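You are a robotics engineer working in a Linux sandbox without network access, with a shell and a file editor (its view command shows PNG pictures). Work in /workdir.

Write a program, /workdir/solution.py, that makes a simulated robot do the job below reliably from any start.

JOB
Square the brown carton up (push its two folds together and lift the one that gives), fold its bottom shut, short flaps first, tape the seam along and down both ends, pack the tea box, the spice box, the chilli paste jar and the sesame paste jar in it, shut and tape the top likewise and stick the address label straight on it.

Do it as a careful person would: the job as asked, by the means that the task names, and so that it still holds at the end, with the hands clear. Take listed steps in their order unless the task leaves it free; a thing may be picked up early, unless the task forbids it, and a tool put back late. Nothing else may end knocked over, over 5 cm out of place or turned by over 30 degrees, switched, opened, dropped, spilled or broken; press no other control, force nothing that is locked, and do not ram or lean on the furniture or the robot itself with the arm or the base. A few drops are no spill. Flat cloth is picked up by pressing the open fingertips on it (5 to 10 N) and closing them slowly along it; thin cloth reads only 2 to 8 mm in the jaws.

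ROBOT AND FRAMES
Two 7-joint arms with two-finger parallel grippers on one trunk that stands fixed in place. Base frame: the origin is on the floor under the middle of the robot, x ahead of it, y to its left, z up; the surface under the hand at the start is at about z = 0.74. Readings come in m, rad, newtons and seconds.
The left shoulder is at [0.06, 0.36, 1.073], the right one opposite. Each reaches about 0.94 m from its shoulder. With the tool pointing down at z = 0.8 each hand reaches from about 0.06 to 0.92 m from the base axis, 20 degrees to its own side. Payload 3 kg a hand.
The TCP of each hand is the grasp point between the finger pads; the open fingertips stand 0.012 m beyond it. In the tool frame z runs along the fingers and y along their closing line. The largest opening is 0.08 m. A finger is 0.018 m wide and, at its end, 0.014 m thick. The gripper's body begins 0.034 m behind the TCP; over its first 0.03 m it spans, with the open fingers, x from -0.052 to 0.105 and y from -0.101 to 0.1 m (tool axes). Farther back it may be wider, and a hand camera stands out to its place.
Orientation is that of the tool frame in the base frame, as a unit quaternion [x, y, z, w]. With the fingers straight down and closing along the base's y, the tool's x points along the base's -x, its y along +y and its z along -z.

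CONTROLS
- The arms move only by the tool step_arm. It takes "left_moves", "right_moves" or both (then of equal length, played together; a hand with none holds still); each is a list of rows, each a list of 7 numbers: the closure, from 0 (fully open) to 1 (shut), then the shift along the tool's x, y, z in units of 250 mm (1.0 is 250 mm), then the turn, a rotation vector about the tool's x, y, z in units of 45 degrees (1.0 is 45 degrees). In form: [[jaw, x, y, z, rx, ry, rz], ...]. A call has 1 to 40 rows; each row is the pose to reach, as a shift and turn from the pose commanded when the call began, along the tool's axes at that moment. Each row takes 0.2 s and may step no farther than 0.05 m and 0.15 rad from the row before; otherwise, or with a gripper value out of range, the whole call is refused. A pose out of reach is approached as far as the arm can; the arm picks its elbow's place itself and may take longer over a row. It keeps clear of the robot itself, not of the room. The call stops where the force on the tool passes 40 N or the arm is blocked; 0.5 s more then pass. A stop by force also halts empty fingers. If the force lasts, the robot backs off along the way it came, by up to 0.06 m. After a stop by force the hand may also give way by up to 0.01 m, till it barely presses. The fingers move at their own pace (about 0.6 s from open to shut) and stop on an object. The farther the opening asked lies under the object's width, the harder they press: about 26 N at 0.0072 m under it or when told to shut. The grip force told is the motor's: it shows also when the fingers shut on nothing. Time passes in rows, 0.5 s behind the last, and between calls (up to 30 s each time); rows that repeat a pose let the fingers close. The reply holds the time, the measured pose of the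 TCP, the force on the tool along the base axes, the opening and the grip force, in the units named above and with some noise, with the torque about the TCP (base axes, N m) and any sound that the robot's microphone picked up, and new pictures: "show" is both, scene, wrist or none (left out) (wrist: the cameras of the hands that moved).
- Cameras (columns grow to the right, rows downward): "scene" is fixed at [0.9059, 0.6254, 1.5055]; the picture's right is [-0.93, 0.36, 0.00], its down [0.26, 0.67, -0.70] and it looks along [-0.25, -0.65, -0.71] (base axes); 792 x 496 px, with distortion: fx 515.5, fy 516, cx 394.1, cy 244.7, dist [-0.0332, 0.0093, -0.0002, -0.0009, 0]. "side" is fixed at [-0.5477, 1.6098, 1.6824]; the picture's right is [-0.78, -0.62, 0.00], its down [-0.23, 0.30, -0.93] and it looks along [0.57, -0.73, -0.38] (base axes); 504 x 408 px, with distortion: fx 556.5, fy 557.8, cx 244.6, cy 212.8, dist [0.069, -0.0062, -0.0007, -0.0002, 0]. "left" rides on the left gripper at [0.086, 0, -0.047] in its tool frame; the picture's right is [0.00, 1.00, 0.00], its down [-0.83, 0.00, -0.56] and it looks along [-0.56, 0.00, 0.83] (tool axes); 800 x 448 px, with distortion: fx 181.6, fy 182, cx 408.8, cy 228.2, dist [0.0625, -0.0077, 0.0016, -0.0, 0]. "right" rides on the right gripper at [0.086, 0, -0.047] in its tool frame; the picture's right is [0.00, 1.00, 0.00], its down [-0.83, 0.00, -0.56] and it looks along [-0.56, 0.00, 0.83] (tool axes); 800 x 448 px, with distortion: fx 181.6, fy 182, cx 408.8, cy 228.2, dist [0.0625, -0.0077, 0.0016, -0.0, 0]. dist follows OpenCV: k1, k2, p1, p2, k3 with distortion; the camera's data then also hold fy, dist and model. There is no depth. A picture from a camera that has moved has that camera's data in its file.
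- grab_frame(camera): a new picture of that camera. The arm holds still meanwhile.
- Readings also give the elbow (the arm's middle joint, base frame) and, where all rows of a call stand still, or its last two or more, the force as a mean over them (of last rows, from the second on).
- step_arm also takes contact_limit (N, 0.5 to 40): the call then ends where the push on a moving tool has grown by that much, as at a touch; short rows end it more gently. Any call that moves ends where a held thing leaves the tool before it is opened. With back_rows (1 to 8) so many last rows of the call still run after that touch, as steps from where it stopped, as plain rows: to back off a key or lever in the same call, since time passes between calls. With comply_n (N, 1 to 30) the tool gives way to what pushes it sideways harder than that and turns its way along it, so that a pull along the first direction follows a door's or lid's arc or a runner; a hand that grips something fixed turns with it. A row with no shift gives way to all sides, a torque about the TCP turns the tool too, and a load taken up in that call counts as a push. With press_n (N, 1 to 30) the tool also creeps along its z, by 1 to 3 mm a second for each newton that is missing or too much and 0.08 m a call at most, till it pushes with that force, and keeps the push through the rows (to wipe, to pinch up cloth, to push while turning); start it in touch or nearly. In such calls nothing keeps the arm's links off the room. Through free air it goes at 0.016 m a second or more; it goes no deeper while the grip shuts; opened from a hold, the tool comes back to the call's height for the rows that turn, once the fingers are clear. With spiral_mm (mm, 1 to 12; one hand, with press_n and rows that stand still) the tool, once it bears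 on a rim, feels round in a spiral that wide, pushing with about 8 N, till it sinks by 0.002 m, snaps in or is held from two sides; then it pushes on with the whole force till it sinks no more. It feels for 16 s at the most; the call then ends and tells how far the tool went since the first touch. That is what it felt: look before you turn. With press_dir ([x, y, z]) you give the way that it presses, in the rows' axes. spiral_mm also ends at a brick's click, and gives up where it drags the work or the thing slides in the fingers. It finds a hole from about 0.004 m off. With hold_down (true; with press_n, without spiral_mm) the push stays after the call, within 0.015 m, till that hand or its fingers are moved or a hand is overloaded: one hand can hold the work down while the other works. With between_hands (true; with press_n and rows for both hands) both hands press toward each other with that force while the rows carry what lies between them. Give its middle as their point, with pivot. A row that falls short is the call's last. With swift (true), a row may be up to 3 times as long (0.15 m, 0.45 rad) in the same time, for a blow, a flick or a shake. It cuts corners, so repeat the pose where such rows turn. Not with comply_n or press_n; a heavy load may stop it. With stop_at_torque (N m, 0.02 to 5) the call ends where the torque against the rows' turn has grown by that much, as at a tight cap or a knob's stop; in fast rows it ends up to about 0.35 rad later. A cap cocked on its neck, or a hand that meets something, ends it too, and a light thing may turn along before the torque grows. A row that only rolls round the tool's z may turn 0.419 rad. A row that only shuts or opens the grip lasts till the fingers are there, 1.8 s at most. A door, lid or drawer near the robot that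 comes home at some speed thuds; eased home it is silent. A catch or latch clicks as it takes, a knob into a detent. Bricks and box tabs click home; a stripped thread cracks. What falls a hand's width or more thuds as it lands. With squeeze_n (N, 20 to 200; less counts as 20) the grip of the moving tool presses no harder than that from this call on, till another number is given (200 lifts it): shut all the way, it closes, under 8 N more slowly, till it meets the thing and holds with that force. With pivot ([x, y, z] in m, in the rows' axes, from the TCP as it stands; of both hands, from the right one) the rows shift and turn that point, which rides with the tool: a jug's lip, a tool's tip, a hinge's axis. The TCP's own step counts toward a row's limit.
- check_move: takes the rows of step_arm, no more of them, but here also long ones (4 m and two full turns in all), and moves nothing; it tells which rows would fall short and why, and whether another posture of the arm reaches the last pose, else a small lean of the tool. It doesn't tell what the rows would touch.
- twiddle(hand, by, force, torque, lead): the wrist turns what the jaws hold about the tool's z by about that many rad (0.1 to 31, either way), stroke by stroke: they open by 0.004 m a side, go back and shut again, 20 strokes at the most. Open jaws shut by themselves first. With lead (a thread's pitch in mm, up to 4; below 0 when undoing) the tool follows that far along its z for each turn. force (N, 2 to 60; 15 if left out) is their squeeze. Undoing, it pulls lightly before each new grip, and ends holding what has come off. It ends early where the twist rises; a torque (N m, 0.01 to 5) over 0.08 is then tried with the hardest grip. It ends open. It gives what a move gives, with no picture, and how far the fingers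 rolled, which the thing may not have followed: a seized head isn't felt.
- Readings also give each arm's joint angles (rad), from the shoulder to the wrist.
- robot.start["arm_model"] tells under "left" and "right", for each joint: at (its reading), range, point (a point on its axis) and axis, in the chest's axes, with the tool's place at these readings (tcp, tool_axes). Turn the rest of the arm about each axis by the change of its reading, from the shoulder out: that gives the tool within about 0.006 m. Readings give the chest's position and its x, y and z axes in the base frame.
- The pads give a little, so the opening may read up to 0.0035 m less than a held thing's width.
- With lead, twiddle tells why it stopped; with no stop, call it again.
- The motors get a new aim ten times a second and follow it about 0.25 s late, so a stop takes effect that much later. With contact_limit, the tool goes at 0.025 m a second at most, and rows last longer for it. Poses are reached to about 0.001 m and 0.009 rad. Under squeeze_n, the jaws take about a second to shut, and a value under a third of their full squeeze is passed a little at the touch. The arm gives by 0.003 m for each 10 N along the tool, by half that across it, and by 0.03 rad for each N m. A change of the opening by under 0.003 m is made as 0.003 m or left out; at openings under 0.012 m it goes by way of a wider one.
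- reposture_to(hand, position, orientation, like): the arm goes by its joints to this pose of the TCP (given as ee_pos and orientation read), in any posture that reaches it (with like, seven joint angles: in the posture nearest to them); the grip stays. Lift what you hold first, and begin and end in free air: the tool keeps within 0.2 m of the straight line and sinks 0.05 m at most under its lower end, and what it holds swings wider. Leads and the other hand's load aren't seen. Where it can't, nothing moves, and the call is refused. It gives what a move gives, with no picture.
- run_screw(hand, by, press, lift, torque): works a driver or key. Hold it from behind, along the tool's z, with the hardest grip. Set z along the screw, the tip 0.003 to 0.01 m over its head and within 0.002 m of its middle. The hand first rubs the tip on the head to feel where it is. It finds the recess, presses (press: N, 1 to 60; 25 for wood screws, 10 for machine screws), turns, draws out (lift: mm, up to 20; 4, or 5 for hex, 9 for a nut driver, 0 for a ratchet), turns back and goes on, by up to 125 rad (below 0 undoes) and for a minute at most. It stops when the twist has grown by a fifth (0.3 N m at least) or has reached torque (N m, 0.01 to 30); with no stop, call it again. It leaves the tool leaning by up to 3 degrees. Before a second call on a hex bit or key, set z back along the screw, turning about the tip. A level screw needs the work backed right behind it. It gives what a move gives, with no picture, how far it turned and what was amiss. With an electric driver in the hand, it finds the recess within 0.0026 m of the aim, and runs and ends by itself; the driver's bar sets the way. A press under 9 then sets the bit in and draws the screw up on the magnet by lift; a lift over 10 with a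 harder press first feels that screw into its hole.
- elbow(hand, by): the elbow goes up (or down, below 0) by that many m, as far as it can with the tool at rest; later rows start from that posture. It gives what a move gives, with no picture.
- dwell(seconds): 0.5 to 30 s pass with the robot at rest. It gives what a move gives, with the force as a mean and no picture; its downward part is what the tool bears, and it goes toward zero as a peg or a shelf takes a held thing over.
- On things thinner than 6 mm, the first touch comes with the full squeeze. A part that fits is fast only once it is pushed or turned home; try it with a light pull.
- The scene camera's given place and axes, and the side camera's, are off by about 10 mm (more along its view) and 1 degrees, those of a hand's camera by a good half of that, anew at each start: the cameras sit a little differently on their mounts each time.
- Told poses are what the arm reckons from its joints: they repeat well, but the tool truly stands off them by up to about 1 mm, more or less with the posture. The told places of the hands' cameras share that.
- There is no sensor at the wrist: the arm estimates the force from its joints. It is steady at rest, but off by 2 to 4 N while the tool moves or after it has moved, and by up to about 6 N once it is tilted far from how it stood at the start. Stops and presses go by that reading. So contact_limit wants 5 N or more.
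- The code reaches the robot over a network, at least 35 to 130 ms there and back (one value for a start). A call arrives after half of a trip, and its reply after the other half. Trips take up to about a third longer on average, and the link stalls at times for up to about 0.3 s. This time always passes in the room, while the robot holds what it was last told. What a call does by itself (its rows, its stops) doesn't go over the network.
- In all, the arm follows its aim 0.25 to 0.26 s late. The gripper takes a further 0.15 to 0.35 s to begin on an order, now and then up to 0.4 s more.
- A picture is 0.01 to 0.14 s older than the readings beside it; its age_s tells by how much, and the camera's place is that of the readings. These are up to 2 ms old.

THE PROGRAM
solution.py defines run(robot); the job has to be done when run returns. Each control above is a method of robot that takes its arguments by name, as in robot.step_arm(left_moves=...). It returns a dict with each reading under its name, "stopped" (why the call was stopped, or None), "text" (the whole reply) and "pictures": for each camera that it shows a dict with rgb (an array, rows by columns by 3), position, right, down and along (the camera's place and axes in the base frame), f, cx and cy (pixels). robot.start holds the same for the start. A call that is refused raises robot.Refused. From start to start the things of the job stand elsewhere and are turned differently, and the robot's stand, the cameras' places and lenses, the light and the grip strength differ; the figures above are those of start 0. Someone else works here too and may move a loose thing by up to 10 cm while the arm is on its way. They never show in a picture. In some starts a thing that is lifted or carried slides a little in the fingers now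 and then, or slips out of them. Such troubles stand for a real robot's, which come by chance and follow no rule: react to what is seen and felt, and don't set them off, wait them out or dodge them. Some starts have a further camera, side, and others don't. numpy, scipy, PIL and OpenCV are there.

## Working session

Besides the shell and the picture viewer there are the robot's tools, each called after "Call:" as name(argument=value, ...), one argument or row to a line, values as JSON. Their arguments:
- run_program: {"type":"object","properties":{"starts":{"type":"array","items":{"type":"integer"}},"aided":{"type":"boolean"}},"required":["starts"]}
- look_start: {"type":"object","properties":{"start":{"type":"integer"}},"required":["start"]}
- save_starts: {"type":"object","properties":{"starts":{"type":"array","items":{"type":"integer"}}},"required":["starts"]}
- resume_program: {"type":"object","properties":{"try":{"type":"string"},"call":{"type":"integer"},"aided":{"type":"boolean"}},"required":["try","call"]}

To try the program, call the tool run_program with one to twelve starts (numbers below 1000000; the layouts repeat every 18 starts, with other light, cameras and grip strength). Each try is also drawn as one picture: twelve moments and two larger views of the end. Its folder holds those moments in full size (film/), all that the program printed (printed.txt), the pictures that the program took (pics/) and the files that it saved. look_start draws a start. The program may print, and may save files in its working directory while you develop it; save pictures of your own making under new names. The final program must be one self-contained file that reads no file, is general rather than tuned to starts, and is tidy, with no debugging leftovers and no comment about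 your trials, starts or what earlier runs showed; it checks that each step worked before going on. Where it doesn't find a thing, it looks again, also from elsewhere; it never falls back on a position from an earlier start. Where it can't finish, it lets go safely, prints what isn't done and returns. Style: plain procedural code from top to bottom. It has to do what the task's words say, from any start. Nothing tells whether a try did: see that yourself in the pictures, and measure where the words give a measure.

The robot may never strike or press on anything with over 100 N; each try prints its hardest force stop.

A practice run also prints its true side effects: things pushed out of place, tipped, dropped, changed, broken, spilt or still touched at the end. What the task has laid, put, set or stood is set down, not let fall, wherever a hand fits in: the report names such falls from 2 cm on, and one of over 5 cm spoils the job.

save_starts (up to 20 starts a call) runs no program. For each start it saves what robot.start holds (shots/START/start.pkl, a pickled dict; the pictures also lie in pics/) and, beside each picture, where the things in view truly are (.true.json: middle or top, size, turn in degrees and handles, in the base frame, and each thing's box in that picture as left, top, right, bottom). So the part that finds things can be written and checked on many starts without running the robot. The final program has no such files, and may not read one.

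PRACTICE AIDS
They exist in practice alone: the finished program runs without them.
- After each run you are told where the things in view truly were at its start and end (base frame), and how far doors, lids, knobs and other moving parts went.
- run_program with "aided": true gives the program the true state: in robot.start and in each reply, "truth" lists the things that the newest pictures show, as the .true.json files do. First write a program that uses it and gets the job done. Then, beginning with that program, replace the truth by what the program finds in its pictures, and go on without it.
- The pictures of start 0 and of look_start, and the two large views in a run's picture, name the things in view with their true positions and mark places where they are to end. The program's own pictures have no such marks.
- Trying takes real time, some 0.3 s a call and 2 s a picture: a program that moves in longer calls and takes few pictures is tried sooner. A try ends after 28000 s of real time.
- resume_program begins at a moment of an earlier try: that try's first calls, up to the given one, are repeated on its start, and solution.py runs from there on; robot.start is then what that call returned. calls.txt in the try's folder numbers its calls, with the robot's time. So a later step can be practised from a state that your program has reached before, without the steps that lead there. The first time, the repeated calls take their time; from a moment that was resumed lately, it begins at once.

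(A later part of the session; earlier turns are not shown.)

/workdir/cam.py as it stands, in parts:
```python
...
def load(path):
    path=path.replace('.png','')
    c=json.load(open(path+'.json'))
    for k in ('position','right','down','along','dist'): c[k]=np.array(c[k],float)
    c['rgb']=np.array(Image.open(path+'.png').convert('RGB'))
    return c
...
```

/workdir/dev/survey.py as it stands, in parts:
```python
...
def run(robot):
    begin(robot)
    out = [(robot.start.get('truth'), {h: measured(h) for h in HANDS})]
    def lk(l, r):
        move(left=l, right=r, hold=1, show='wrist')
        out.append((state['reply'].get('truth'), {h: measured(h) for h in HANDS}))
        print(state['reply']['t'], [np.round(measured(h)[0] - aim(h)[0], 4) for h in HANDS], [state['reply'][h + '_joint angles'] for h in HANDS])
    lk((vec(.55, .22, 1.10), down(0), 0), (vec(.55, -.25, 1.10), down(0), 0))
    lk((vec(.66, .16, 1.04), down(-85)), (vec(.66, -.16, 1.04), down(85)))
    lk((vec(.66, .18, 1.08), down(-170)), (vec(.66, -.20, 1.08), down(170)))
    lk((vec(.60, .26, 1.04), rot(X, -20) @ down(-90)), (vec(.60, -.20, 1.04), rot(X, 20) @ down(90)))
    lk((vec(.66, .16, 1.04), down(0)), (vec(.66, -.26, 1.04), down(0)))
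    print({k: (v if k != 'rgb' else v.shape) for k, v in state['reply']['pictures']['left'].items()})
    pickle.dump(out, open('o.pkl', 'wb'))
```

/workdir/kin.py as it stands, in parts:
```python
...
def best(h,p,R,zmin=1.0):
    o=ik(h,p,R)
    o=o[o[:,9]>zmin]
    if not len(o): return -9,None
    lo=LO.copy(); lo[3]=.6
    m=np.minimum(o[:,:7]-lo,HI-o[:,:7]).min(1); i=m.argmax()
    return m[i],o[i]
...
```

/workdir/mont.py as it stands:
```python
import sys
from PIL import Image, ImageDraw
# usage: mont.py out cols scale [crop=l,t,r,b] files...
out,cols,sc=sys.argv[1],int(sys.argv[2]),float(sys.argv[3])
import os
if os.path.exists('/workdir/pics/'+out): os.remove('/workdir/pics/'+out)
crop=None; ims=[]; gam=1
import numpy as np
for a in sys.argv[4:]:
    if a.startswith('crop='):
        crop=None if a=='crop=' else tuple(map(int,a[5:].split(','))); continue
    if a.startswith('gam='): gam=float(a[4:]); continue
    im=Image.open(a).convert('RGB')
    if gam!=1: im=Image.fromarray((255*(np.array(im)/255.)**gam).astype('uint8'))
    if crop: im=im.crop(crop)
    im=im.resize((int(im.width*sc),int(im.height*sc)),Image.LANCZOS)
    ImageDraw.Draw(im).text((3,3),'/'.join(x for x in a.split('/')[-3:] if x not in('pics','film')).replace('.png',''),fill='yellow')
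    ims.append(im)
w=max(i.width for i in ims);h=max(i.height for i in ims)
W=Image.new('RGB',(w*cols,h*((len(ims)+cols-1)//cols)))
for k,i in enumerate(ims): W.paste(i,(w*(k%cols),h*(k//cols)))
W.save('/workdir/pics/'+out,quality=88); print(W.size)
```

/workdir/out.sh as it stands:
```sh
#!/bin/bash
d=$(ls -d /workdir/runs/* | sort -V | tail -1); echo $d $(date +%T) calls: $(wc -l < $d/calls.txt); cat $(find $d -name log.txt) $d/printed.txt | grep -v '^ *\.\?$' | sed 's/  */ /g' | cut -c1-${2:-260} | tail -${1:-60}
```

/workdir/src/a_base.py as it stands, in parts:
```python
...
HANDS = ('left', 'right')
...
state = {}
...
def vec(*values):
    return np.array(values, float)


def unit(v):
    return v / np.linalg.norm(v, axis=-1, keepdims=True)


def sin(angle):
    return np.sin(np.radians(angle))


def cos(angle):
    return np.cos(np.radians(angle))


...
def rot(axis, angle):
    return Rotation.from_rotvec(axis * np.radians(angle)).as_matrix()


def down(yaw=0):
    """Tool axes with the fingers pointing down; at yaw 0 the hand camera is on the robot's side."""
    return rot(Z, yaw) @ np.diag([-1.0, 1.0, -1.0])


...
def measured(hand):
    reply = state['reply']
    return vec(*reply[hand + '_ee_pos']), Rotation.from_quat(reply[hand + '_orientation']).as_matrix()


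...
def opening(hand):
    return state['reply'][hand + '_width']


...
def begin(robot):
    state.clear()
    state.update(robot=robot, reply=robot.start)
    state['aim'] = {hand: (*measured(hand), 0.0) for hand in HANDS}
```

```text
truly, at the start (base frame, m): brown carton middle [0.534, 0.059, 0.742], turned -58.0 degrees; tea box middle [0.759, 0.347, 0.777], turned -4.0 degrees; brown carton inside top [0.496, 0.036, 0.818], turned -58.0 degrees; spice box middle [0.699, 0.123, 0.775], turned -81.0 degrees; chilli paste jar middle [0.493, 0.322, 0.777], turned -18.0 degrees; sesame paste jar middle [0.67, 0.245, 0.773], turned 37.0 degrees; address label middle [0.882, -0.262, 0.815], turned -89.0 degrees; brown carton back bottom flap middle [0.539, -0.115, 0.751], turned to 0.0 degrees (shut 90.0, open 0.0); brown carton back wall middle [0.614, -0.067, 0.751], turned to 178.0 degrees (shut 90.0, open 0.0); brown carton front bottom flap middle [0.459, 0.012, 0.742], turned to 0.0 degrees (shut 90.0, open 0.0); brown carton left bottom flap middle [0.446, 0.04, 0.748], turned to 0.0 degrees (shut 90.0, open 0.0); brown carton left wall middle [0.518, 0.085, 0.748], turned to 2.0 degrees (shut 90.0, open 0.0); brown carton back top flap middle [0.689, -0.02, 0.751], turned to 0.0 degrees (shut 90.0, open 0.0); brown carton left top flap middle [0.59, 0.13, 0.748], turned to 0.0 degrees (shut 90.0, open 0.0); brown carton front top flap middle [0.609, 0.107, 0.742], turned to 0.0 degrees (shut 90.0, open 0.0); red tape gun middle [0.603, -0.403, 0.769], turned 22.0 degrees
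truly, at the end (base frame, m): brown carton middle [0.534, 0.059, 0.742], turned -58.0 degrees; tea box middle [0.759, 0.347, 0.777], turned -4.0 degrees; brown carton inside top [0.496, 0.036, 0.818], turned -58.0 degrees; spice box middle [0.699, 0.123, 0.775], turned -81.0 degrees; chilli paste jar middle [0.493, 0.322, 0.777], turned -18.0 degrees; sesame paste jar middle [0.67, 0.245, 0.773], turned 37.0 degrees; address label middle [0.882, -0.262, 0.815], turned -89.0 degrees; brown carton left top flap middle [0.59, 0.13, 0.748], turned to 0.0 degrees (shut 90.0, open 0.0); red tape gun middle [0.603, -0.403, 0.769], turned 22.0 degrees; brown carton front top flap middle [0.609, 0.107, 0.742], turned to 0.0 degrees (shut 90.0, open 0.0); brown carton left wall middle [0.518, 0.085, 0.748], turned to 2.0 degrees (shut 90.0, open 0.0); brown carton back top flap middle [0.689, -0.02, 0.751], turned to 0.0 degrees (shut 90.0, open 0.0); brown carton back bottom flap middle [0.539, -0.115, 0.751], turned to 0.0 degrees (shut 90.0, open 0.0); brown carton back wall middle [0.614, -0.067, 0.751], turned to 178.0 degrees (shut 90.0, open 0.0); label feeder middle [0.908, -0.262, 0.777], turned -89.0 degrees; brown carton left bottom flap middle [0.446, 0.04, 0.748], turned to 0.0 degrees (shut 90.0, open 0.0)
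truly, parts that move: brown carton back bottom flap turns from 90 (shut) to 0 (open) degrees: 0 at the start, 0 to 0 on the way, 0 at the end; brown carton back wall turns from 90 (shut) to 0 (open) degrees: 178 at the start, 178 to 178 on the way, 178 at the end; brown carton front bottom flap turns from 90 (shut) to 0 (open) degrees: 0 at the start, 0 to 0 on the way, 0 at the end; brown carton left bottom flap turns from 90 (shut) to 0 (open) degrees: 0 at the start, 0 to 0 on the way, 0 at the end; brown carton left wall turns from 90 (shut) to 0 (open) degrees: 2 at the start, 2 to 2 on the way, 2 at the end; brown carton back top flap turns from 90 (shut) to 0 (open) degrees: 0 at the start, 0 to 0 on the way, 0 at the end; brown carton left top flap turns from 90 (shut) to 0 (open) degrees: 0 at the start, 0 to 0 on the way, 0 at the end; brown carton front top flap turns from 90 (shut) to 0 (open) degrees: 0 at the start, 0 to 0 on the way, 0 at the end

start 30: the program ran to its end; ended at 13 s after 5 calls; force stops 0; side effects: none; picture: runs/026_start30/film.png
truly, at the start (base frame, m): brown carton middle [0.464, -0.088, 0.742], turned -70.0 degrees; tea box middle [0.616, 0.083, 0.777], turned 78.0 degrees; brown carton inside top [0.422, -0.103, 0.818], turned -70.0 degrees; spice box middle [0.691, 0.199, 0.775], turned 61.0 degrees; chilli paste jar middle [0.732, -0.068, 0.777], turned 37.0 degrees; sesame paste jar middle [0.539, 0.223, 0.773], turned -160.0 degrees; address label middle [0.799, -0.436, 0.815], turned -84.0 degrees; brown carton back wall middle [0.516, -0.228, 0.751], turned to 178.0 degrees (shut 90.0, open 0.0); brown carton back top flap middle [0.599, -0.197, 0.751], turned to 0.0 degrees (shut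 90.0, open 0.0); brown carton back bottom flap middle [0.433, -0.259, 0.751], turned to 0.0 degrees (shut 90.0, open 0.0); red tape gun middle [0.552, -0.502, 0.769], turned 18.0 degrees; brown carton front top flap middle [0.547, -0.057, 0.742], turned to 0.0 degrees (shut 90.0, open 0.0); brown carton left wall middle [0.453, -0.06, 0.748], turned to 2.0 degrees (shut 90.0, open 0.0); brown carton left top flap middle [0.533, -0.03, 0.748], turned to 0.0 degrees (shut 90.0, open 0.0); brown carton front bottom flap middle [0.38, -0.119, 0.742], turned to 0.0 degrees (shut 90.0, open 0.0); label feeder middle [0.825, -0.433, 0.777], turned -84.0 degrees
truly, at the end (base frame, m): brown carton middle [0.464, -0.088, 0.742], turned -70.0 degrees; tea box middle [0.616, 0.083, 0.777], turned 78.0 degrees; brown carton inside top [0.422, -0.103, 0.818], turned -70.0 degrees; spice box middle [0.691, 0.199, 0.775], turned 61.0 degrees; chilli paste jar middle [0.732, -0.068, 0.777], turned 37.0 degrees; sesame paste jar middle [0.539, 0.223, 0.773], turned -160.0 degrees; address label middle [0.799, -0.436, 0.815], turned -84.0 degrees; brown carton back top flap middle [0.599, -0.197, 0.751], turned to 0.0 degrees (shut 90.0, open 0.0); brown carton back wall middle [0.516, -0.228, 0.751], turned to 178.0 degrees (shut 90.0, open 0.0); label feeder middle [0.825, -0.433, 0.777], turned -84.0 degrees; red tape gun middle [0.552, -0.502, 0.769], turned 18.0 degrees; brown carton back bottom flap middle [0.433, -0.259, 0.751], turned to 0.0 degrees (shut 90.0, open 0.0); brown carton left top flap middle [0.533, -0.03, 0.748], turned to 0.0 degrees (shut 90.0, open 0.0); brown carton front top flap middle [0.547, -0.057, 0.742], turned to 0.0 degrees (shut 90.0, open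 0.0); carton leaflet middle [0.951, -0.033, 0.873], turned -90.0 degrees; brown carton left wall middle [0.453, -0.06, 0.748], turned to 2.0 degrees (shut 90.0, open 0.0)
truly, parts that move: brown carton back wall turns from 90 (shut) to 0 (open) degrees: 178 at the start, 178 to 178 on the way, 178 at the end; brown carton back top flap turns from 90 (shut) to 0 (open) degrees: 0 at the start, 0 to 0 on the way, 0 at the end; brown carton back bottom flap turns from 90 (shut) to 0 (open) degrees: 0 at the start, 0 to 0 on the way, 0 at the end; brown carton front top flap turns from 90 (shut) to 0 (open) degrees: 0 at the start, 0 to 0 on the way, 0 at the end; brown carton left wall turns from 90 (shut) to 0 (open) degrees: 2 at the start, 2 to 2 on the way, 2 at the end; brown carton left top flap turns from 90 (shut) to 0 (open) degrees: 0 at the start, 0 to 0 on the way, 0 at the end; brown carton front bottom flap turns from 90 (shut) to 0 (open) degrees: 0 at the start, 0 to 0 on the way, 0 at the end; brown carton left bottom flap turns from 90 (shut) to 0 (open) degrees: 0 at the start, 0 to 0 on the way, 0 at the end

start 31: the program ran to its end; ended at 14 s after 5 calls; force stops 0; side effects: none; picture: runs/026_start31/film.png
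truly, at the start (base frame, m): brown carton middle [0.632, -0.179, 0.742], turned -65.0 degrees; tea box middle [0.553, 0.056, 0.777], turned -144.0 degrees; brown carton inside top [0.592, -0.198, 0.818], turned -65.0 degrees; spice box middle [0.506, 0.19, 0.775], turned 150.0 degrees; chilli paste jar middle [0.727, 0.051, 0.777], turned -22.0 degrees; sesame paste jar middle [0.824, -0.021, 0.773], turned 128.0 degrees; address label middle [0.888, -0.432, 0.815], turned -86.0 degrees; brown carton left bottom flap middle [0.542, -0.187, 0.748], turned to 0.0 degrees (shut 90.0, open 0.0); brown carton front bottom flap middle [0.552, -0.216, 0.742], turned to 0.0 degrees (shut 90.0, open 0.0); brown carton back bottom flap middle [0.615, -0.352, 0.751], turned to 0.0 degrees (shut 90.0, open 0.0); brown carton left wall middle [0.619, -0.152, 0.748], turned to 2.0 degrees (shut 90.0, open 0.0); brown carton back wall middle [0.695, -0.315, 0.751], turned to 178.0 degrees (shut 90.0, open 0.0); brown carton left top flap middle [0.696, -0.116, 0.748], turned to 0.0 degrees (shut 90.0, open 0.0); brown carton front top flap middle [0.713, -0.141, 0.742], turned to 0.0 degrees (shut 90.0, open 0.0); brown carton back top flap middle [0.776, -0.277, 0.751], turned to 0.0 degrees (shut 90.0, open 0.0)
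truly, at the end (base frame, m): brown carton middle [0.632, -0.179, 0.742], turned -65.0 degrees; tea box middle [0.553, 0.056, 0.777], turned -144.0 degrees; brown carton inside top [0.592, -0.198, 0.818], turned -65.0 degrees; spice box middle [0.506, 0.19, 0.775], turned 150.0 degrees; chilli paste jar middle [0.727, 0.051, 0.777], turned -22.0 degrees; sesame paste jar middle [0.824, -0.021, 0.773], turned 128.0 degrees; address label middle [0.888, -0.432, 0.815], turned -86.0 degrees; brown carton back wall middle [0.695, -0.315, 0.751], turned to 178.0 degrees (shut 90.0, open 0.0); brown carton back bottom flap middle [0.615, -0.352, 0.751], turned to 0.0 degrees (shut 90.0, open 0.0); brown carton back top flap middle [0.776, -0.277, 0.751], turned to 0.0 degrees (shut 90.0, open 0.0); brown carton left wall middle [0.619, -0.152, 0.748], turned to 2.0 degrees (shut 90.0, open 0.0); brown carton front bottom flap middle [0.552, -0.216, 0.742], turned to 0.0 degrees (shut 90.0, open 0.0); brown carton left bottom flap middle [0.542, -0.187, 0.748], turned to 0.0 degrees (shut 90.0, open 0.0); brown carton front top flap middle [0.713, -0.141, 0.742], turned to 0.0 degrees (shut 90.0, open 0.0); brown carton left top flap middle [0.696, -0.116, 0.748], turned to 0.0 degrees (shut 90.0, open 0.0); label feeder middle [0.914, -0.431, 0.777], turned -86.0 degrees
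truly, parts that move: brown carton left bottom flap turns from 90 (shut) to 0 (open) degrees: 0 at the start, 0 to 0 on the way, 0 at the end; brown carton front bottom flap turns from 90 (shut) to 0 (open) degrees: 0 at the start, 0 to 0 on the way, 0 at the end; brown carton back bottom flap turns from 90 (shut) to 0 (open) degrees: 0 at the start, 0 to 0 on the way, 0 at the end; brown carton left wall turns from 90 (shut) to 0 (open) degrees: 2 at the start, 2 to 2 on the way, 2 at the end; brown carton back wall turns from 90 (shut) to 0 (open) degrees: 178 at the start, 178 to 178 on the way, 178 at the end; brown carton left top flap turns from 90 (shut) to 0 (open) degrees: 0 at the start, 0 to 0 on the way, 0 at the end; brown carton front top flap turns from 90 (shut) to 0 (open) degrees: 0 at the start, 0 to 0 on the way, 0 at the end; brown carton back top flap turns from 90 (shut) to 0 (open) degrees: 0 at the start, 0 to 0 on the way, 0 at the end

start 32: the program ran to its end; ended at 13 s after 5 calls; force stops 0; side effects: none; picture: runs/026_start32/film.png
truly, at the start (base frame, m): brown carton middle [0.658, -0.034, 0.742], turned -74.0 degrees; tea box middle [0.574, 0.186, 0.777], turned 140.0 degrees; brown carton inside top [0.615, -0.046, 0.818], turned -74.0 degrees; spice box middle [0.683, 0.289, 0.775], turned 163.0 degrees; chilli paste jar middle [0.664, 0.209, 0.777], turned -85.0 degrees; sesame paste jar middle [0.853, 0.311, 0.773], turned -172.0 degrees; address label middle [0.926, -0.34, 0.815], turned -88.0 degrees; brown carton back bottom flap middle [0.612, -0.202, 0.751], turned to 0.0 degrees (shut 90.0, open 0.0); brown carton back wall middle [0.698, -0.179, 0.751], turned to 178.0 degrees (shut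 90.0, open 0.0); brown carton front bottom flap middle [0.572, -0.058, 0.742], turned to 0.0 degrees (shut 90.0, open 0.0); brown carton left bottom flap middle [0.568, -0.028, 0.748], turned to 0.0 degrees (shut 90.0, open 0.0); brown carton left wall middle [0.649, -0.005, 0.748], turned to 2.0 degrees (shut 90.0, open 0.0); brown carton back top flap middle [0.783, -0.155, 0.751], turned to 0.0 degrees (shut 90.0, open 0.0); red tape gun middle [0.697, -0.439, 0.769], turned 5.0 degrees; brown carton front top flap middle [0.743, -0.01, 0.742], turned to 0.0 degrees (shut 90.0, open 0.0); brown carton left top flap middle [0.731, 0.018, 0.748], turned to 0.0 degrees (shut 90.0, open 0.0)
truly, at the end (base frame, m): brown carton middle [0.658, -0.034, 0.742], turned -74.0 degrees; tea box middle [0.574, 0.186, 0.777], turned 140.0 degrees; brown carton inside top [0.615, -0.046, 0.818], turned -74.0 degrees; spice box middle [0.683, 0.289, 0.775], turned 163.0 degrees; chilli paste jar middle [0.664, 0.209, 0.777], turned -85.0 degrees; sesame paste jar middle [0.853, 0.311, 0.773], turned -172.0 degrees; address label middle [0.926, -0.34, 0.815], turned -88.0 degrees; brown carton back bottom flap middle [0.612, -0.202, 0.751], turned to 0.0 degrees (shut 90.0, open 0.0); brown carton back wall middle [0.698, -0.179, 0.751], turned to 178.0 degrees (shut 90.0, open 0.0); red tape gun middle [0.697, -0.439, 0.769], turned 5.0 degrees; brown carton back top flap middle [0.783, -0.155, 0.751], turned to 0.0 degrees (shut 90.0, open 0.0); brown carton left top flap middle [0.731, 0.018, 0.748], turned to 0.0 degrees (shut 90.0, open 0.0); brown carton left wall middle [0.649, -0.005, 0.748], turned to 2.0 degrees (shut 90.0, open 0.0); brown carton front top flap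 middle [0.743, -0.01, 0.742], turned to 0.0 degrees (shut 90.0, open 0.0); brown carton left bottom flap middle [0.568, -0.028, 0.748], turned to 0.0 degrees (shut 90.0, open 0.0); brown carton front bottom flap middle [0.572, -0.058, 0.742], turned to 0.0 degrees (shut 90.0, open 0.0)
truly, parts that move: brown carton back bottom flap turns from 90 (shut) to 0 (open) degrees: 0 at the start, 0 to 0 on the way, 0 at the end; brown carton back wall turns from 90 (shut) to 0 (open) degrees: 178 at the start, 178 to 178 on the way, 178 at the end; brown carton front bottom flap turns from 90 (shut) to 0 (open) degrees: 0 at the start, 0 to 0 on the way, 0 at the end; brown carton left bottom flap turns from 90 (shut) to 0 (open) degrees: 0 at the start, 0 to 0 on the way, 0 at the end; brown carton left wall turns from 90 (shut) to 0 (open) degrees: 2 at the start, 2 to 2 on the way, 2 at the end; brown carton back top flap turns from 90 (shut) to 0 (open) degrees: 0 at the start, 0 to 0 on the way, 0 at the end; brown carton front top flap turns from 90 (shut) to 0 (open) degrees: 0 at the start, 0 to 0 on the way, 0 at the end; brown carton left top flap turns from 90 (shut) to 0 (open) degrees: 0 at the start, 0 to 0 on the way, 0 at the end

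start 33: the program ran to its end; ended at 14 s after 5 calls; force stops 0; side effects: none; picture: runs/026_start33/film.png
truly, at the start (base frame, m): brown carton middle [0.626, -0.036, 0.742], turned -112.0 degrees; tea box middle [0.746, 0.101, 0.777], turned -85.0 degrees; brown carton inside top [0.585, -0.02, 0.818], turned -112.0 degrees; spice box middle [0.699, 0.339, 0.775], turned 161.0 degrees; chilli paste jar middle [0.704, 0.268, 0.777], turned 176.0 degrees; sesame paste jar middle [0.796, 0.208, 0.773], turned -28.0 degrees; address label middle [0.8, -0.31, 0.815], turned -90.0 degrees; brown carton back bottom flap middle [0.488, -0.142, 0.751], turned to 0.0 degrees (shut 90.0, open 0.0); brown carton back wall middle [0.57, -0.175, 0.751], turned to 178.0 degrees (shut 90.0, open 0.0); brown carton right bottom flap middle [0.48, -0.171, 0.744], turned to -0.0 degrees (shut 90.0, open 0.0); brown carton front bottom flap middle [0.544, -0.003, 0.742], turned to 0.0 degrees (shut 90.0, open 0.0); brown carton left bottom flap middle [0.559, 0.024, 0.748], turned to 0.0 degrees (shut 90.0, open 0.0); brown carton back top flap middle [0.653, -0.208, 0.751], turned to 0.0 degrees (shut 90.0, open 0.0); brown carton left wall middle [0.638, -0.008, 0.748], turned to 2.0 degrees (shut 90.0, open 0.0); brown carton front top flap middle [0.709, -0.069, 0.742], turned to 0.0 degrees (shut 90.0, open 0.0); brown carton left top flap middle [0.716, -0.04, 0.748], turned to 0.0 degrees (shut 90.0, open 0.0)
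truly, at the end (base frame, m): brown carton middle [0.626, -0.036, 0.742], turned -112.0 degrees; tea box middle [0.746, 0.101, 0.777], turned -85.0 degrees; brown carton inside top [0.585, -0.02, 0.818], turned -112.0 degrees; spice box middle [0.699, 0.339, 0.775], turned 161.0 degrees; chilli paste jar middle [0.704, 0.268, 0.777], turned 176.0 degrees; sesame paste jar middle [0.796, 0.208, 0.773], turned -28.0 degrees; address label middle [0.8, -0.31, 0.815], turned -90.0 degrees; brown carton back top flap middle [0.653, -0.208, 0.751], turned to 0.0 degrees (shut 90.0, open 0.0); brown carton back wall middle [0.57, -0.175, 0.751], turned to 178.0 degrees (shut 90.0, open 0.0); label feeder middle [0.826, -0.31, 0.777], turned -90.0 degrees; red tape gun middle [0.629, -0.448, 0.769], turned 5.0 degrees; brown carton left wall middle [0.638, -0.008, 0.748], turned to 2.0 degrees (shut 90.0, open 0.0); brown carton left bottom flap middle [0.559, 0.024, 0.748], turned to 0.0 degrees (shut 90.0, open 0.0); brown carton back bottom flap middle [0.488, -0.142, 0.751], turned to 0.0 degrees (shut 90.0, open 0.0); brown carton front top flap middle [0.709, -0.069, 0.742], turned to 0.0 degrees (shut 90.0, open 0.0); brown carton right bottom flap middle [0.48, -0.171, 0.744], turned to -0.0 degrees (shut 90.0, open 0.0)
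truly, parts that move: brown carton back bottom flap turns from 90 (shut) to 0 (open) degrees: 0 at the start, 0 to 0 on the way, 0 at the end; brown carton back wall turns from 90 (shut) to 0 (open) degrees: 178 at the start, 178 to 178 on the way, 178 at the end; brown carton right bottom flap turns from 90 (shut) to 0 (open) degrees: -0 at the start, -0 to -0 on the way, -0 at the end; brown carton front bottom flap turns from 90 (shut) to 0 (open) degrees: 0 at the start, 0 to 0 on the way, 0 at the end; brown carton left bottom flap turns from 90 (shut) to 0 (open) degrees: 0 at the start, 0 to 0 on the way, 0 at the end; brown carton back top flap turns from 90 (shut) to 0 (open) degrees: 0 at the start, 0 to 0 on the way, 0 at the end; brown carton left wall turns from 90 (shut) to 0 (open) degrees: 2 at the start, 2 to 2 on the way, 2 at the end; brown carton front top flap turns from 90 (shut) to 0 (open) degrees: 0 at the start, 0 to 0 on the way, 0 at the end

start 35: the program ran to its end; ended at 14 s after 5 calls; force stops 0; side effects: none; picture: runs/026_start35/film.png
truly, at the start (base frame, m): brown carton middle [0.711, 0.014, 0.742], turned -113.0 degrees; tea box middle [0.743, 0.357, 0.777], turned -82.0 degrees; brown carton inside top [0.67, 0.032, 0.818], turned -113.0 degrees; spice box middle [0.54, 0.298, 0.775], turned 98.0 degrees; chilli paste jar middle [0.704, 0.253, 0.777], turned 12.0 degrees; sesame paste jar middle [0.866, 0.17, 0.773], turned 90.0 degrees; address label middle [0.9, -0.26, 0.815], turned -90.0 degrees; brown carton back wall middle [0.652, -0.124, 0.751], turned to 178.0 degrees (shut 90.0, open 0.0); brown carton back top flap middle [0.734, -0.159, 0.751], turned to 0.0 degrees (shut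 90.0, open 0.0); brown carton back bottom flap middle [0.57, -0.089, 0.751], turned to 0.0 degrees (shut 90.0, open 0.0); brown carton right bottom flap middle [0.562, -0.118, 0.744], turned to -0.0 degrees (shut 90.0, open 0.0); brown carton front top flap middle [0.793, -0.021, 0.742], turned to 0.0 degrees (shut 90.0, open 0.0); brown carton left wall middle [0.723, 0.042, 0.748], turned to 2.0 degrees (shut 90.0, open 0.0); red tape gun middle [0.729, -0.398, 0.769], turned 5.0 degrees; brown carton left top flap middle [0.801, 0.008, 0.748], turned to 0.0 degrees (shut 90.0, open 0.0); brown carton front bottom flap middle [0.629, 0.049, 0.742], turned to 0.0 degrees (shut 90.0, open 0.0)
truly, at the end (base frame, m): brown carton middle [0.711, 0.014, 0.742], turned -113.0 degrees; tea box middle [0.743, 0.357, 0.777], turned -82.0 degrees; brown carton inside top [0.67, 0.032, 0.818], turned -113.0 degrees; spice box middle [0.54, 0.298, 0.775], turned 98.0 degrees; chilli paste jar middle [0.704, 0.253, 0.777], turned 12.0 degrees; sesame paste jar middle [0.866, 0.17, 0.773], turned 90.0 degrees; address label middle [0.9, -0.26, 0.815], turned -90.0 degrees; brown carton left bottom flap middle [0.645, 0.075, 0.748], turned to 0.0 degrees (shut 90.0, open 0.0); brown carton back top flap middle [0.734, -0.159, 0.751], turned to 0.0 degrees (shut 90.0, open 0.0); brown carton right wall middle [0.64, -0.152, 0.744], turned to 2.0 degrees (shut 90.0, open 0.0); red tape gun middle [0.729, -0.398, 0.769], turned 5.0 degrees; brown carton front bottom flap middle [0.629, 0.049, 0.742], turned to 0.0 degrees (shut 90.0, open 0.0); brown carton back wall middle [0.652, -0.124, 0.751], turned to 178.0 degrees (shut 90.0, open 0.0); brown carton left wall middle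 [0.723, 0.042, 0.748], turned to 2.0 degrees (shut 90.0, open 0.0); brown carton right bottom flap middle [0.562, -0.118, 0.744], turned to -0.0 degrees (shut 90.0, open 0.0); brown carton back bottom flap middle [0.57, -0.089, 0.751], turned to 0.0 degrees (shut 90.0, open 0.0)
truly, parts that move: brown carton back wall turns from 90 (shut) to 0 (open) degrees: 178 at the start, 178 to 178 on the way, 178 at the end; brown carton back top flap turns from 90 (shut) to 0 (open) degrees: 0 at the start, 0 to 0 on the way, 0 at the end; brown carton back bottom flap turns from 90 (shut) to 0 (open) degrees: 0 at the start, 0 to 0 on the way, 0 at the end; brown carton right bottom flap turns from 90 (shut) to 0 (open) degrees: -0 at the start, -0 to -0 on the way, -0 at the end; brown carton front top flap turns from 90 (shut) to 0 (open) degrees: 0 at the start, 0 to 0 on the way, 0 at the end; brown carton left wall turns from 90 (shut) to 0 (open) degrees: 2 at the start, 2 to 2 on the way, 2 at the end; brown carton left top flap turns from 90 (shut) to 0 (open) degrees: 0 at the start, 0 to 0 on the way, 0 at the end; brown carton front bottom flap turns from 90 (shut) to 0 (open) degrees: 0 at the start, 0 to 0 on the way, 0 at the end
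```

```bash
cd /workdir; ./out.sh 8 420; ls -l --time-style=full-iso runs/026_start*/o.pkl | awk '{print $7,$9}'; ls runs/026_start35/pics; d=runs/026_start30/pics; python3 mont.py a.jpg 2 0.8 $d/00[1-5]_{left,right}.png; python3 mont.py a.jpg 2 0.8 $(for i in 1 2 3 4 5; do echo $d/00${i}_right.png $d/00${i}_left.png; done)
```

```text
/workdir/runs/026_start35 06:48:42 calls: 5
1.8 [array([ 0.0004, -0.0002, 0. ]), array([ 0.0004, -0.0004, -0.0002])] [[0.126, -0.134, 0.147, 2.147, 0.021, 1.127, 0.264], [0.192, -0.155, 0.026, 2.173, 0.005, 1.124, 0.216]]
4.8 [array([ 0.0008, -0.0004, -0.0007]), array([ 0. , -0.0007, -0.0005])] [[0.133, 0.288, 0.209, 1.775, -0.063, 1.086, -1.122], [0.222, 0.281, 0.11, 1.782, -0.038, 1.08, -1.138]]
7.9 [array([ 0.0003, -0.0005, 0.0001]), array([ 0.0003, -0.0002, -0.0001])] [[-0.03, 0.246, 0.354, 1.74, -0.093, 1.169, -2.618], [0.04, 0.222, 0.239, 1.765, -0.056, 1.164, -2.674]]
10.8 [array([-0.0001, -0.0003, 0.0001]), array([ 0.0001, -0.0005, 0.0007])] [[-0.138, 0.026, 0.23, 2.143, 0.417, 0.979, -1.716], [0.023, 0.049, 0.182, 2.121, 0.412, 0.942, -1.607]]
14.1 [array([-0.0002, -0.0008, -0.0005]), array([ 0.0002, -0.0004, 0.0001])] [[0.138, 0.284, 0.204, 1.78, -0.066, 1.08, 0.365], [0.11, 0.206, 0.059, 1.883, -0.017, 1.049, 0.178]]
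{'position': array([0.5735, 0.1599, 1.0862]), 'right': array([0.0017, 1. , 0.0011]), 'down': array([ 0.8253, -0.0021, 0.5648]), 'along': array([ 0.5648, 0. , -0.8253]), 'f': 181.6, 'cx': 408.8, 'cy': 228.2, 'fy': 182.0, 'dist': array([ 0.0625, -0.0077, 0.0016, -0. , 0. ]), 'model': 'radial', 'age_s': 0.039, 'rgb': (448, 800, 3)}
06:48:12.206798578 runs/026_start18/o.pkl
06:48:20.759653017 runs/026_start19/o.pkl
06:48:08.806874569 runs/026_start20/o.pkl
06:48:22.043105656 runs/026_start21/o.pkl
06:47:57.667762583 runs/026_start25/o.pkl
06:47:57.069033283 runs/026_start27/o.pkl
06:48:11.238071923 runs/026_start28/o.pkl
06:48:09.275561549 runs/026_start30/o.pkl
06:47:57.377985221 runs/026_start31/o.pkl
06:47:59.234692610 runs/026_start32/o.pkl
06:48:22.134547774 runs/026_start33/o.pkl
06:48:23.502872889 runs/026_start35/o.pkl
000_left.json
000_left.png
000_right.json
000_right.png
000_scene.json
000_scene.png
000_side.json
000_side.png
001_left.json
001_left.png
001_right.json
001_right.png
002_left.json
002_left.png
002_right.json
002_right.png
003_left.json
003_left.png
003_right.json
003_right.png
005_left.json
005_left.png
005_right.json
005_right.png
006_left.json
006_left.png
006_right.json
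006_right.png
(1280, 1432)Traceback (most recent call last):
  File "/workdir/mont.py", line 13, in <module>
    im=Image.open(a).convert('RGB')
       ~~~~~~~~~~^^^
    fp = builtins.open(filename, "rb")
FileNotFoundError: [Errno 2] No such file or directory: 'runs/026_start30/pics/004_right.png'
```

View /workdir/pics/a.jpg

```text
The path /workdir/pics/a.jpg does not exist. Please provide a valid path.
```

```bash
cd /workdir; d=runs/026_start30/pics; python3 mont.py a.jpg 2 0.8 $(for i in 1 2 3 5; do echo $d/00${i}_right.png $d/00${i}_left.png; done); python3 -c "
import cv2; print(cv2.__version__, hasattr(cv2,'SIFT_create'))"; cat $d/001_left.json
```

```text
(1280, 1432)
4.12.0 True
{"position": [0.464, 0.22, 1.147], "right": [0.0012, 1.0, -0.0003], "down": [0.8274, -0.0008, 0.5616], "along": [0.5616, -0.0009, -0.8274], "f": 181.6, "cx": 408.8, "cy": 228.2, "fy": 182.0, "dist": [0.0625, -0.0077, 0.0016, -0.0, 0], "model": "radial", "age_s": 0.018}
```

View /workdir/pics/a.jpg

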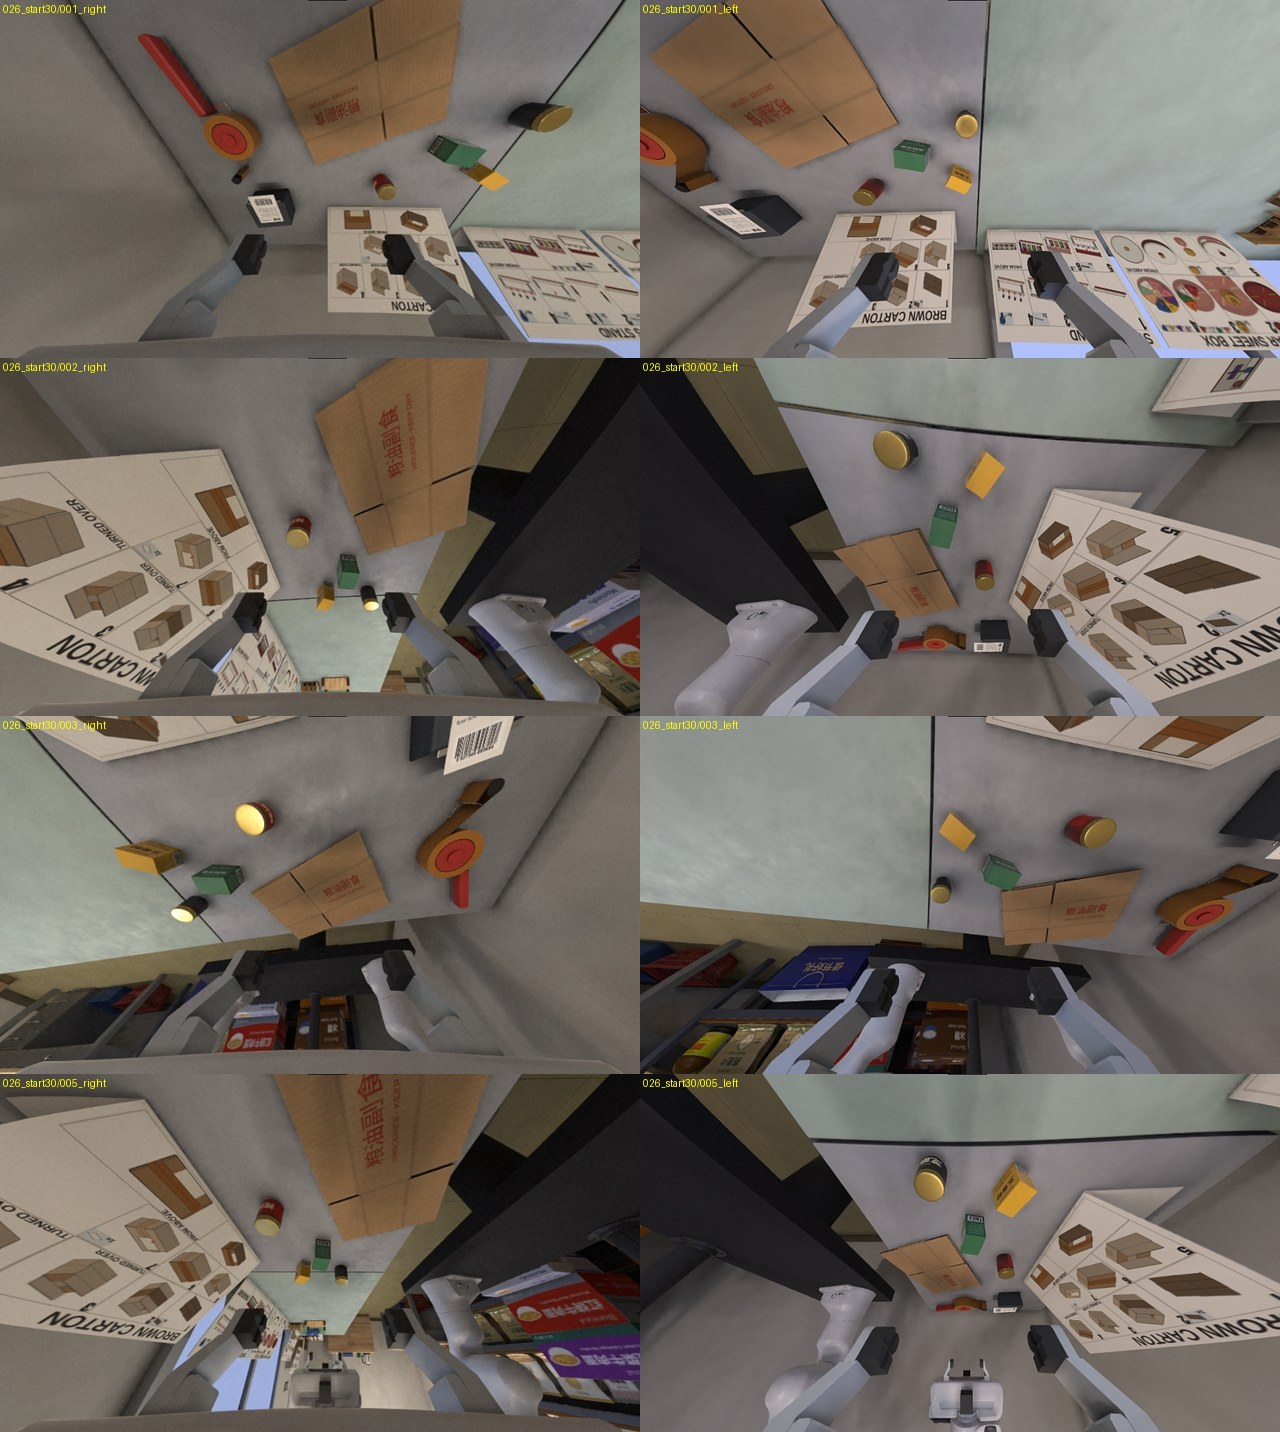

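```bash
cd /workdir; cat > src/b_cam.py <<'EOF'


# ---------------------------------------------------------------- hand cameras

def block(low, high):
    """The eight corners of an axis-parallel block."""
    return np.array([[x, y, z] for x in (low[0], high[0]) for y in (low[1], high[1]) for z in (low[2], high[2])])


def drum(x, y, radius, low, high):
    """Points on the two rims of an upright cylinder."""
    return np.array([[x + radius * cos(a), y + radius * sin(a), z] for a in range(0, 360, 15) for z in (low, high)])


def hand_solids(hand):
    """Generous convex solids around the fingers, the gripper's body, the camera and the wrist."""
    position, axes = measured(hand)
    half = opening(hand) / 2
    finger = np.vstack([block((-0.012, half - 0.003, 0.015), (0.012, half + 0.018, -0.01)),
                        block((-0.014, half - 0.003, -0.025), (0.014, half + 0.03, -0.04))])
    solids = [finger, finger * [1, -1, 1], block((-0.055, -0.105, -0.036), (0.034, 0.105, -0.13)),
              block((0.1, -0.03, -0.05), (0.12, 0.03, -0.12)), drum(0, 0, 0.06, -0.11, -0.28)]
    return [position + solid @ axes.T for solid in solids]


def camera(view):
    """Place and axes (right, down, along) of a view, corrected for how the camera sits on its mount."""
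    error = state['mount'][view['hand']]
    return view['place'] + view['axes'] @ error[:3], view['axes'] @ Rotation.from_rotvec(error[3:]).as_matrix()


def project(view, points):
    local = (points - view['camera'][0]) @ view['camera'][1]
    return local[..., :2] / np.maximum(local[..., 2:], 0.004) * view['focal'] + view['centre']


def draw(view, solids):
    """Mask of the pixels that the convex solids cover."""
    mask = np.zeros(view['rgb'].shape[:2], np.uint8)
    for solid in solids:
        if ((solid - view['camera'][0]) @ view['camera'][1][:, 2]).min() > 0.004:
            cv2.fillConvexPoly(mask, cv2.convexHull(np.int32(project(view, solid) * 16)), 1, shift=4)
    return mask > 0


def update_view(view):
    view['camera'] = camera(view)
    view['clear'] = view['covered'] & ~draw(view, view['hands'])


def take_views(hands):
    """The undistorted pictures of these hands' cameras from the last reply."""
    views = []
    for hand in hands:
        picture = state['reply']['pictures'][hand]
        lens = np.array([[picture['f'], 0, picture['cx']], [0, picture.get('fy', picture['f']), picture['cy']], [0, 0, 1]])
        size = picture['rgb'].shape[1::-1]
        u, v = cv2.initUndistortRectifyMap(lens, vec(*picture.get('dist', [0] * 5)), None, lens, size, cv2.CV_32FC1)
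        axes = Rotation.from_matrix(np.column_stack([picture[key] for key in ('right', 'down', 'along')])).as_matrix()
        views.append(dict(hand=hand, place=vec(*picture['position']), axes=axes, focal=np.diag(lens)[:2],
                          centre=lens[:2, 2], rgb=cv2.remap(np.ascontiguousarray(picture['rgb']), u, v, cv2.INTER_CUBIC),
                          covered=(u > 1) & (v > 2) & (u < size[0] - 2) & (v < size[1] - 2),
                          hands=hand_solids('left') + hand_solids('right')))
        update_view(views[-1])
    return views


def sample(view, image, points):
    """An image's values where a grid of points falls in the view."""
    pixels = np.float32(np.clip(project(view, points), -9, 9999))
    return cv2.remap(np.float32(image), pixels[..., 0], pixels[..., 1], cv2.INTER_LINEAR)


def features(view, axes):
    """Directions (camera axes) and descriptors of the features seen when the view is turned to look along axes."""
    steps = np.arange(-400, 400) / 230
    grid = np.stack([*np.meshgrid(steps, steps[100:-100]), np.ones((600, 800))], -1) @ axes.T + view['camera'][0]
    grey = np.uint8(255 * (sample(view, view['rgb'][..., 1], grid) / 255) ** 0.7)
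    usable = cv2.erode(np.uint8(sample(view, view['clear'], grid) > 0.99), np.ones((13, 13), np.uint8))
    sift = cv2.SIFT_create(600, contrastThreshold=0.02, enable_precise_upscale=True)
    points = {point.pt: cv2.KeyPoint(*point.pt, point.size, 0, 0, point.octave)
              for point in sift.detect(grey, usable) if point.size < 12}
    if len(points) < 3:
        return None
    points, descriptors = sift.compute(grey, list(points.values()))
    directions = np.array([[(point.pt[0] - 400) / 230, (point.pt[1] - 300) / 230, 1] for point in points])
    return unit(directions) @ axes.T @ view['camera'][1], descriptors


def calibrate(views):
    """Finds how both cameras sit on their mounts: the rays to a feature seen in two views must meet."""
    pairs = []
    for tilt in (0, -55, 70):
        found = [(view, features(view, rot(Y, tilt) @ down(90))) for view in views]
        found = [(view, *seen) for view, seen in found if seen]
        for index, (first, rays, descriptors) in enumerate(found):
            for second, other_rays, other_descriptors in found[:index]:
                matches = [best for best, runner_up in cv2.BFMatcher().knnMatch(descriptors, other_descriptors, 2)
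                           if best.distance < 0.7 * runner_up.distance]
                if matches:
                    pairs.append((first, rays[[m.queryIdx for m in matches]],
                                  second, other_rays[[m.trainIdx for m in matches]]))
    spread = np.tile([0.005] * 3 + [0.01] * 3, 2)

    def misses(errors):
        state['mount'] = dict(zip(HANDS, np.split(errors * spread, 2)))
        for view in views:
            view['camera'] = camera(view)
        angles = []
        for first, rays, second, other_rays in pairs:
            base = unit(second['camera'][0] - first['camera'][0])
            a, b = rays @ first['camera'][1].T, other_rays @ second['camera'][1].T
            angles.append(np.cross(a, b) @ base / np.sqrt(2.02 - (a @ base) ** 2 - (b @ base) ** 2))
        return np.concatenate([*angles, errors * 0.0007])

    errors = np.zeros(12)
    for scale in (0.01, 0.004, 0.002):
        errors = least_squares(misses, errors, loss='cauchy', f_scale=scale, diff_step=None, max_nfev=30).x
    state['misses'] = misses(errors)
    for view in views:
        update_view(view)
EOF
python3 - <<'EOF'
import re
s=open('/workdir/src/a_base.py').read()
s=s.replace("state.update(robot=robot, reply=robot.start)","state.update(robot=robot, reply=robot.start, mount={hand: np.zeros(6) for hand in HANDS})")
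open('/workdir/src/a_base.py','w').write(s)
EOF
cat > off.py <<'EOF'
import glob, json, pickle, time, sys, os
from PIL import Image
for f in sorted(glob.glob('/workdir/src/[a-d]_*.py')): exec(compile(open(f).read(), f, 'exec'))
np.set_printoptions(precision=4, suppress=True, linewidth=200)
def pic(path):
    c = json.load(open(path.replace('.png', '.json'))); c['rgb'] = np.array(Image.open(path).convert('RGB')); return c
def survey_views(s):
    d = f'/workdir/runs/026_start{s}'
    out = pickle.load(open(d + '/o.pkl', 'rb'))
    state['mount'] = {h: np.zeros(6) for h in HANDS}
    views = []; T = {}
    for f, (tr, poses) in zip(sorted(glob.glob(d + '/pics/*_left.png')), out):
        r = {'pictures': {h: pic(f.replace('left', h)) for h in HANDS}}
        for h in HANDS: r.update({h + '_ee_pos': poses[h][0], h + '_orientation': Rotation.from_matrix(poses[h][1]).as_quat(), h + '_width': .08})
        state['reply'] = r; views += take_views(HANDS)
        T.update({t['name']: t for t in tr})
    return views, T
STARTS = [18, 19, 20, 21, 25, 27, 28, 30, 31, 32, 33, 35]
def save(ims, cols, name='a.jpg', sc=1):
    ims = [np.uint8(np.clip(i if i.ndim == 3 else np.dstack([i] * 3), 0, 255)) for i in ims]
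    if sc != 1: ims = [cv2.resize(i, None, fx=sc, fy=sc, interpolation=cv2.INTER_AREA if sc < 1 else cv2.INTER_CUBIC) for i in ims]
    h = max(i.shape[0] for i in ims); w = max(i.shape[1] for i in ims)
    W = np.zeros((h * ((len(ims) + cols - 1) // cols), w * cols, 3), 'uint8')
    for k, i in enumerate(ims): W[h * (k // cols):h * (k // cols) + i.shape[0], w * (k % cols):w * (k % cols) + i.shape[1]] = i
    Image.fromarray(W).save('/workdir/pics/' + name, quality=88); print(W.shape)
EOF
cat > t1.py <<'EOF'
exec(open('/workdir/off.py').read())
M = {}
for s in STARTS:
    views, T = survey_views(s); t = time.time()
    calibrate(views[2:]); m = state['misses']; M[s] = dict(state['mount'])
    print(s, '%.1fs' % (time.time() - t), len(m), (abs(m) < .004).sum(), 'med %.2f' % (np.median(abs(m)) * 182), *[np.round(np.r_[state['mount'][h][:3] * 1000, np.degrees(state['mount'][h][3:])], 2) for h in HANDS])
    if s in (18, 30, 35):
        state['mount'] = {h: np.zeros(6) for h in HANDS}
        calibrate(views[:2] + views[4:8] + views[10:]); m = state['misses']
        print('         ', len(m), (abs(m) < .004).sum(), 'med %.2f' % (np.median(abs(m)) * 182), *[np.round(np.r_[state['mount'][h][:3] * 1000, np.degrees(state['mount'][h][3:])], 2) for h in HANDS])
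pickle.dump(M, open('mounts.pkl', 'wb'))
EOF
python3 t1.py
```

```text
18 9.2s 3668 2327 med 0.25 [-2.77  5.53 -4.4   0.22  0.29  0.06] [ 0.35 -0.75  2.45 -0.32  0.   -0.26]
          2125 1423 med 0.18 [-2.66  4.3  -2.88  0.21  0.27  0.11] [ 0.72 -2.35  5.   -0.31 -0.07 -0.15]
19 9.2s 3774 2423 med 0.24 [-4.42  3.28 -3.82 -0.86  0.05  0.41] [ 3.31  1.26 -8.96 -0.03 -0.12 -0.6 ]
20 9.4s 2781 1673 med 0.31 [ 0.41 11.52  5.63 -0.43  0.24 -0.56] [ 2.91 -1.57 -5.81 -0.37 -0.88 -0.14]
21 7.9s 2881 1955 med 0.20 [-6.92  2.9  -6.41  0.06  0.17  0.22] [ -3.34   2.46 -11.71  -0.14   0.05  -0.28]
25 8.4s 4897 3235 med 0.21 [-4.37  0.2  12.78  0.25  0.03 -0.13] [ 1.5   4.58 -4.16 -0.57 -0.55  0.27]
27 6.7s 2766 1870 med 0.18 [-2.56  0.63 -2.73 -0.42  0.21 -0.36] [ 2.61  2.75 -7.22  0.44 -0.55 -0.33]
28 7.3s 3423 2198 med 0.24 [ 7.6   2.35 -3.37 -0.37  0.57  0.15] [-0.3   0.98 -7.28  0.41 -0.31  0.22]
30 6.9s 3445 2252 med 0.22 [ 2.4  -3.84  4.79  0.66  0.3   0.3 ] [ 0.95 -0.53 -3.72 -0.64  0.45 -0.35]
          1984 1337 med 0.20 [ 2.62 -5.11  5.95  0.62  0.28  0.28] [ 0.57 -0.99 -2.86 -0.62  0.54 -0.44]
31 7.6s 2352 1365 med 0.34 [-1.01  6.58 -2.3  -0.34  0.4  -0.3 ] [ 4.67  2.8   2.61 -0.39  0.67 -0.38]
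32 7.0s 2970 2064 med 0.19 [ 0.35  2.    1.54 -0.59 -0.26  0.77] [ 0.4  -3.28  5.57 -0.54  0.22 -0.14]
33 6.8s 3381 2209 med 0.23 [ -0.07  -0.34 -10.78   0.48  -0.13   0.34] [ 4.09 -0.47  0.87 -1.06  0.12 -0.07]
35 6.9s 2653 1693 med 0.22 [-1.78  1.96 13.46 -0.34  0.44  0.02] [-0.13  0.89  4.67 -0.15 -0.42  0.41]
          1399 894 med 0.22 [-0.63  9.21  3.89 -0.19  0.31 -0.05] [ 0.22  7.21 -4.13 -0.13 -0.46  0.39]
```

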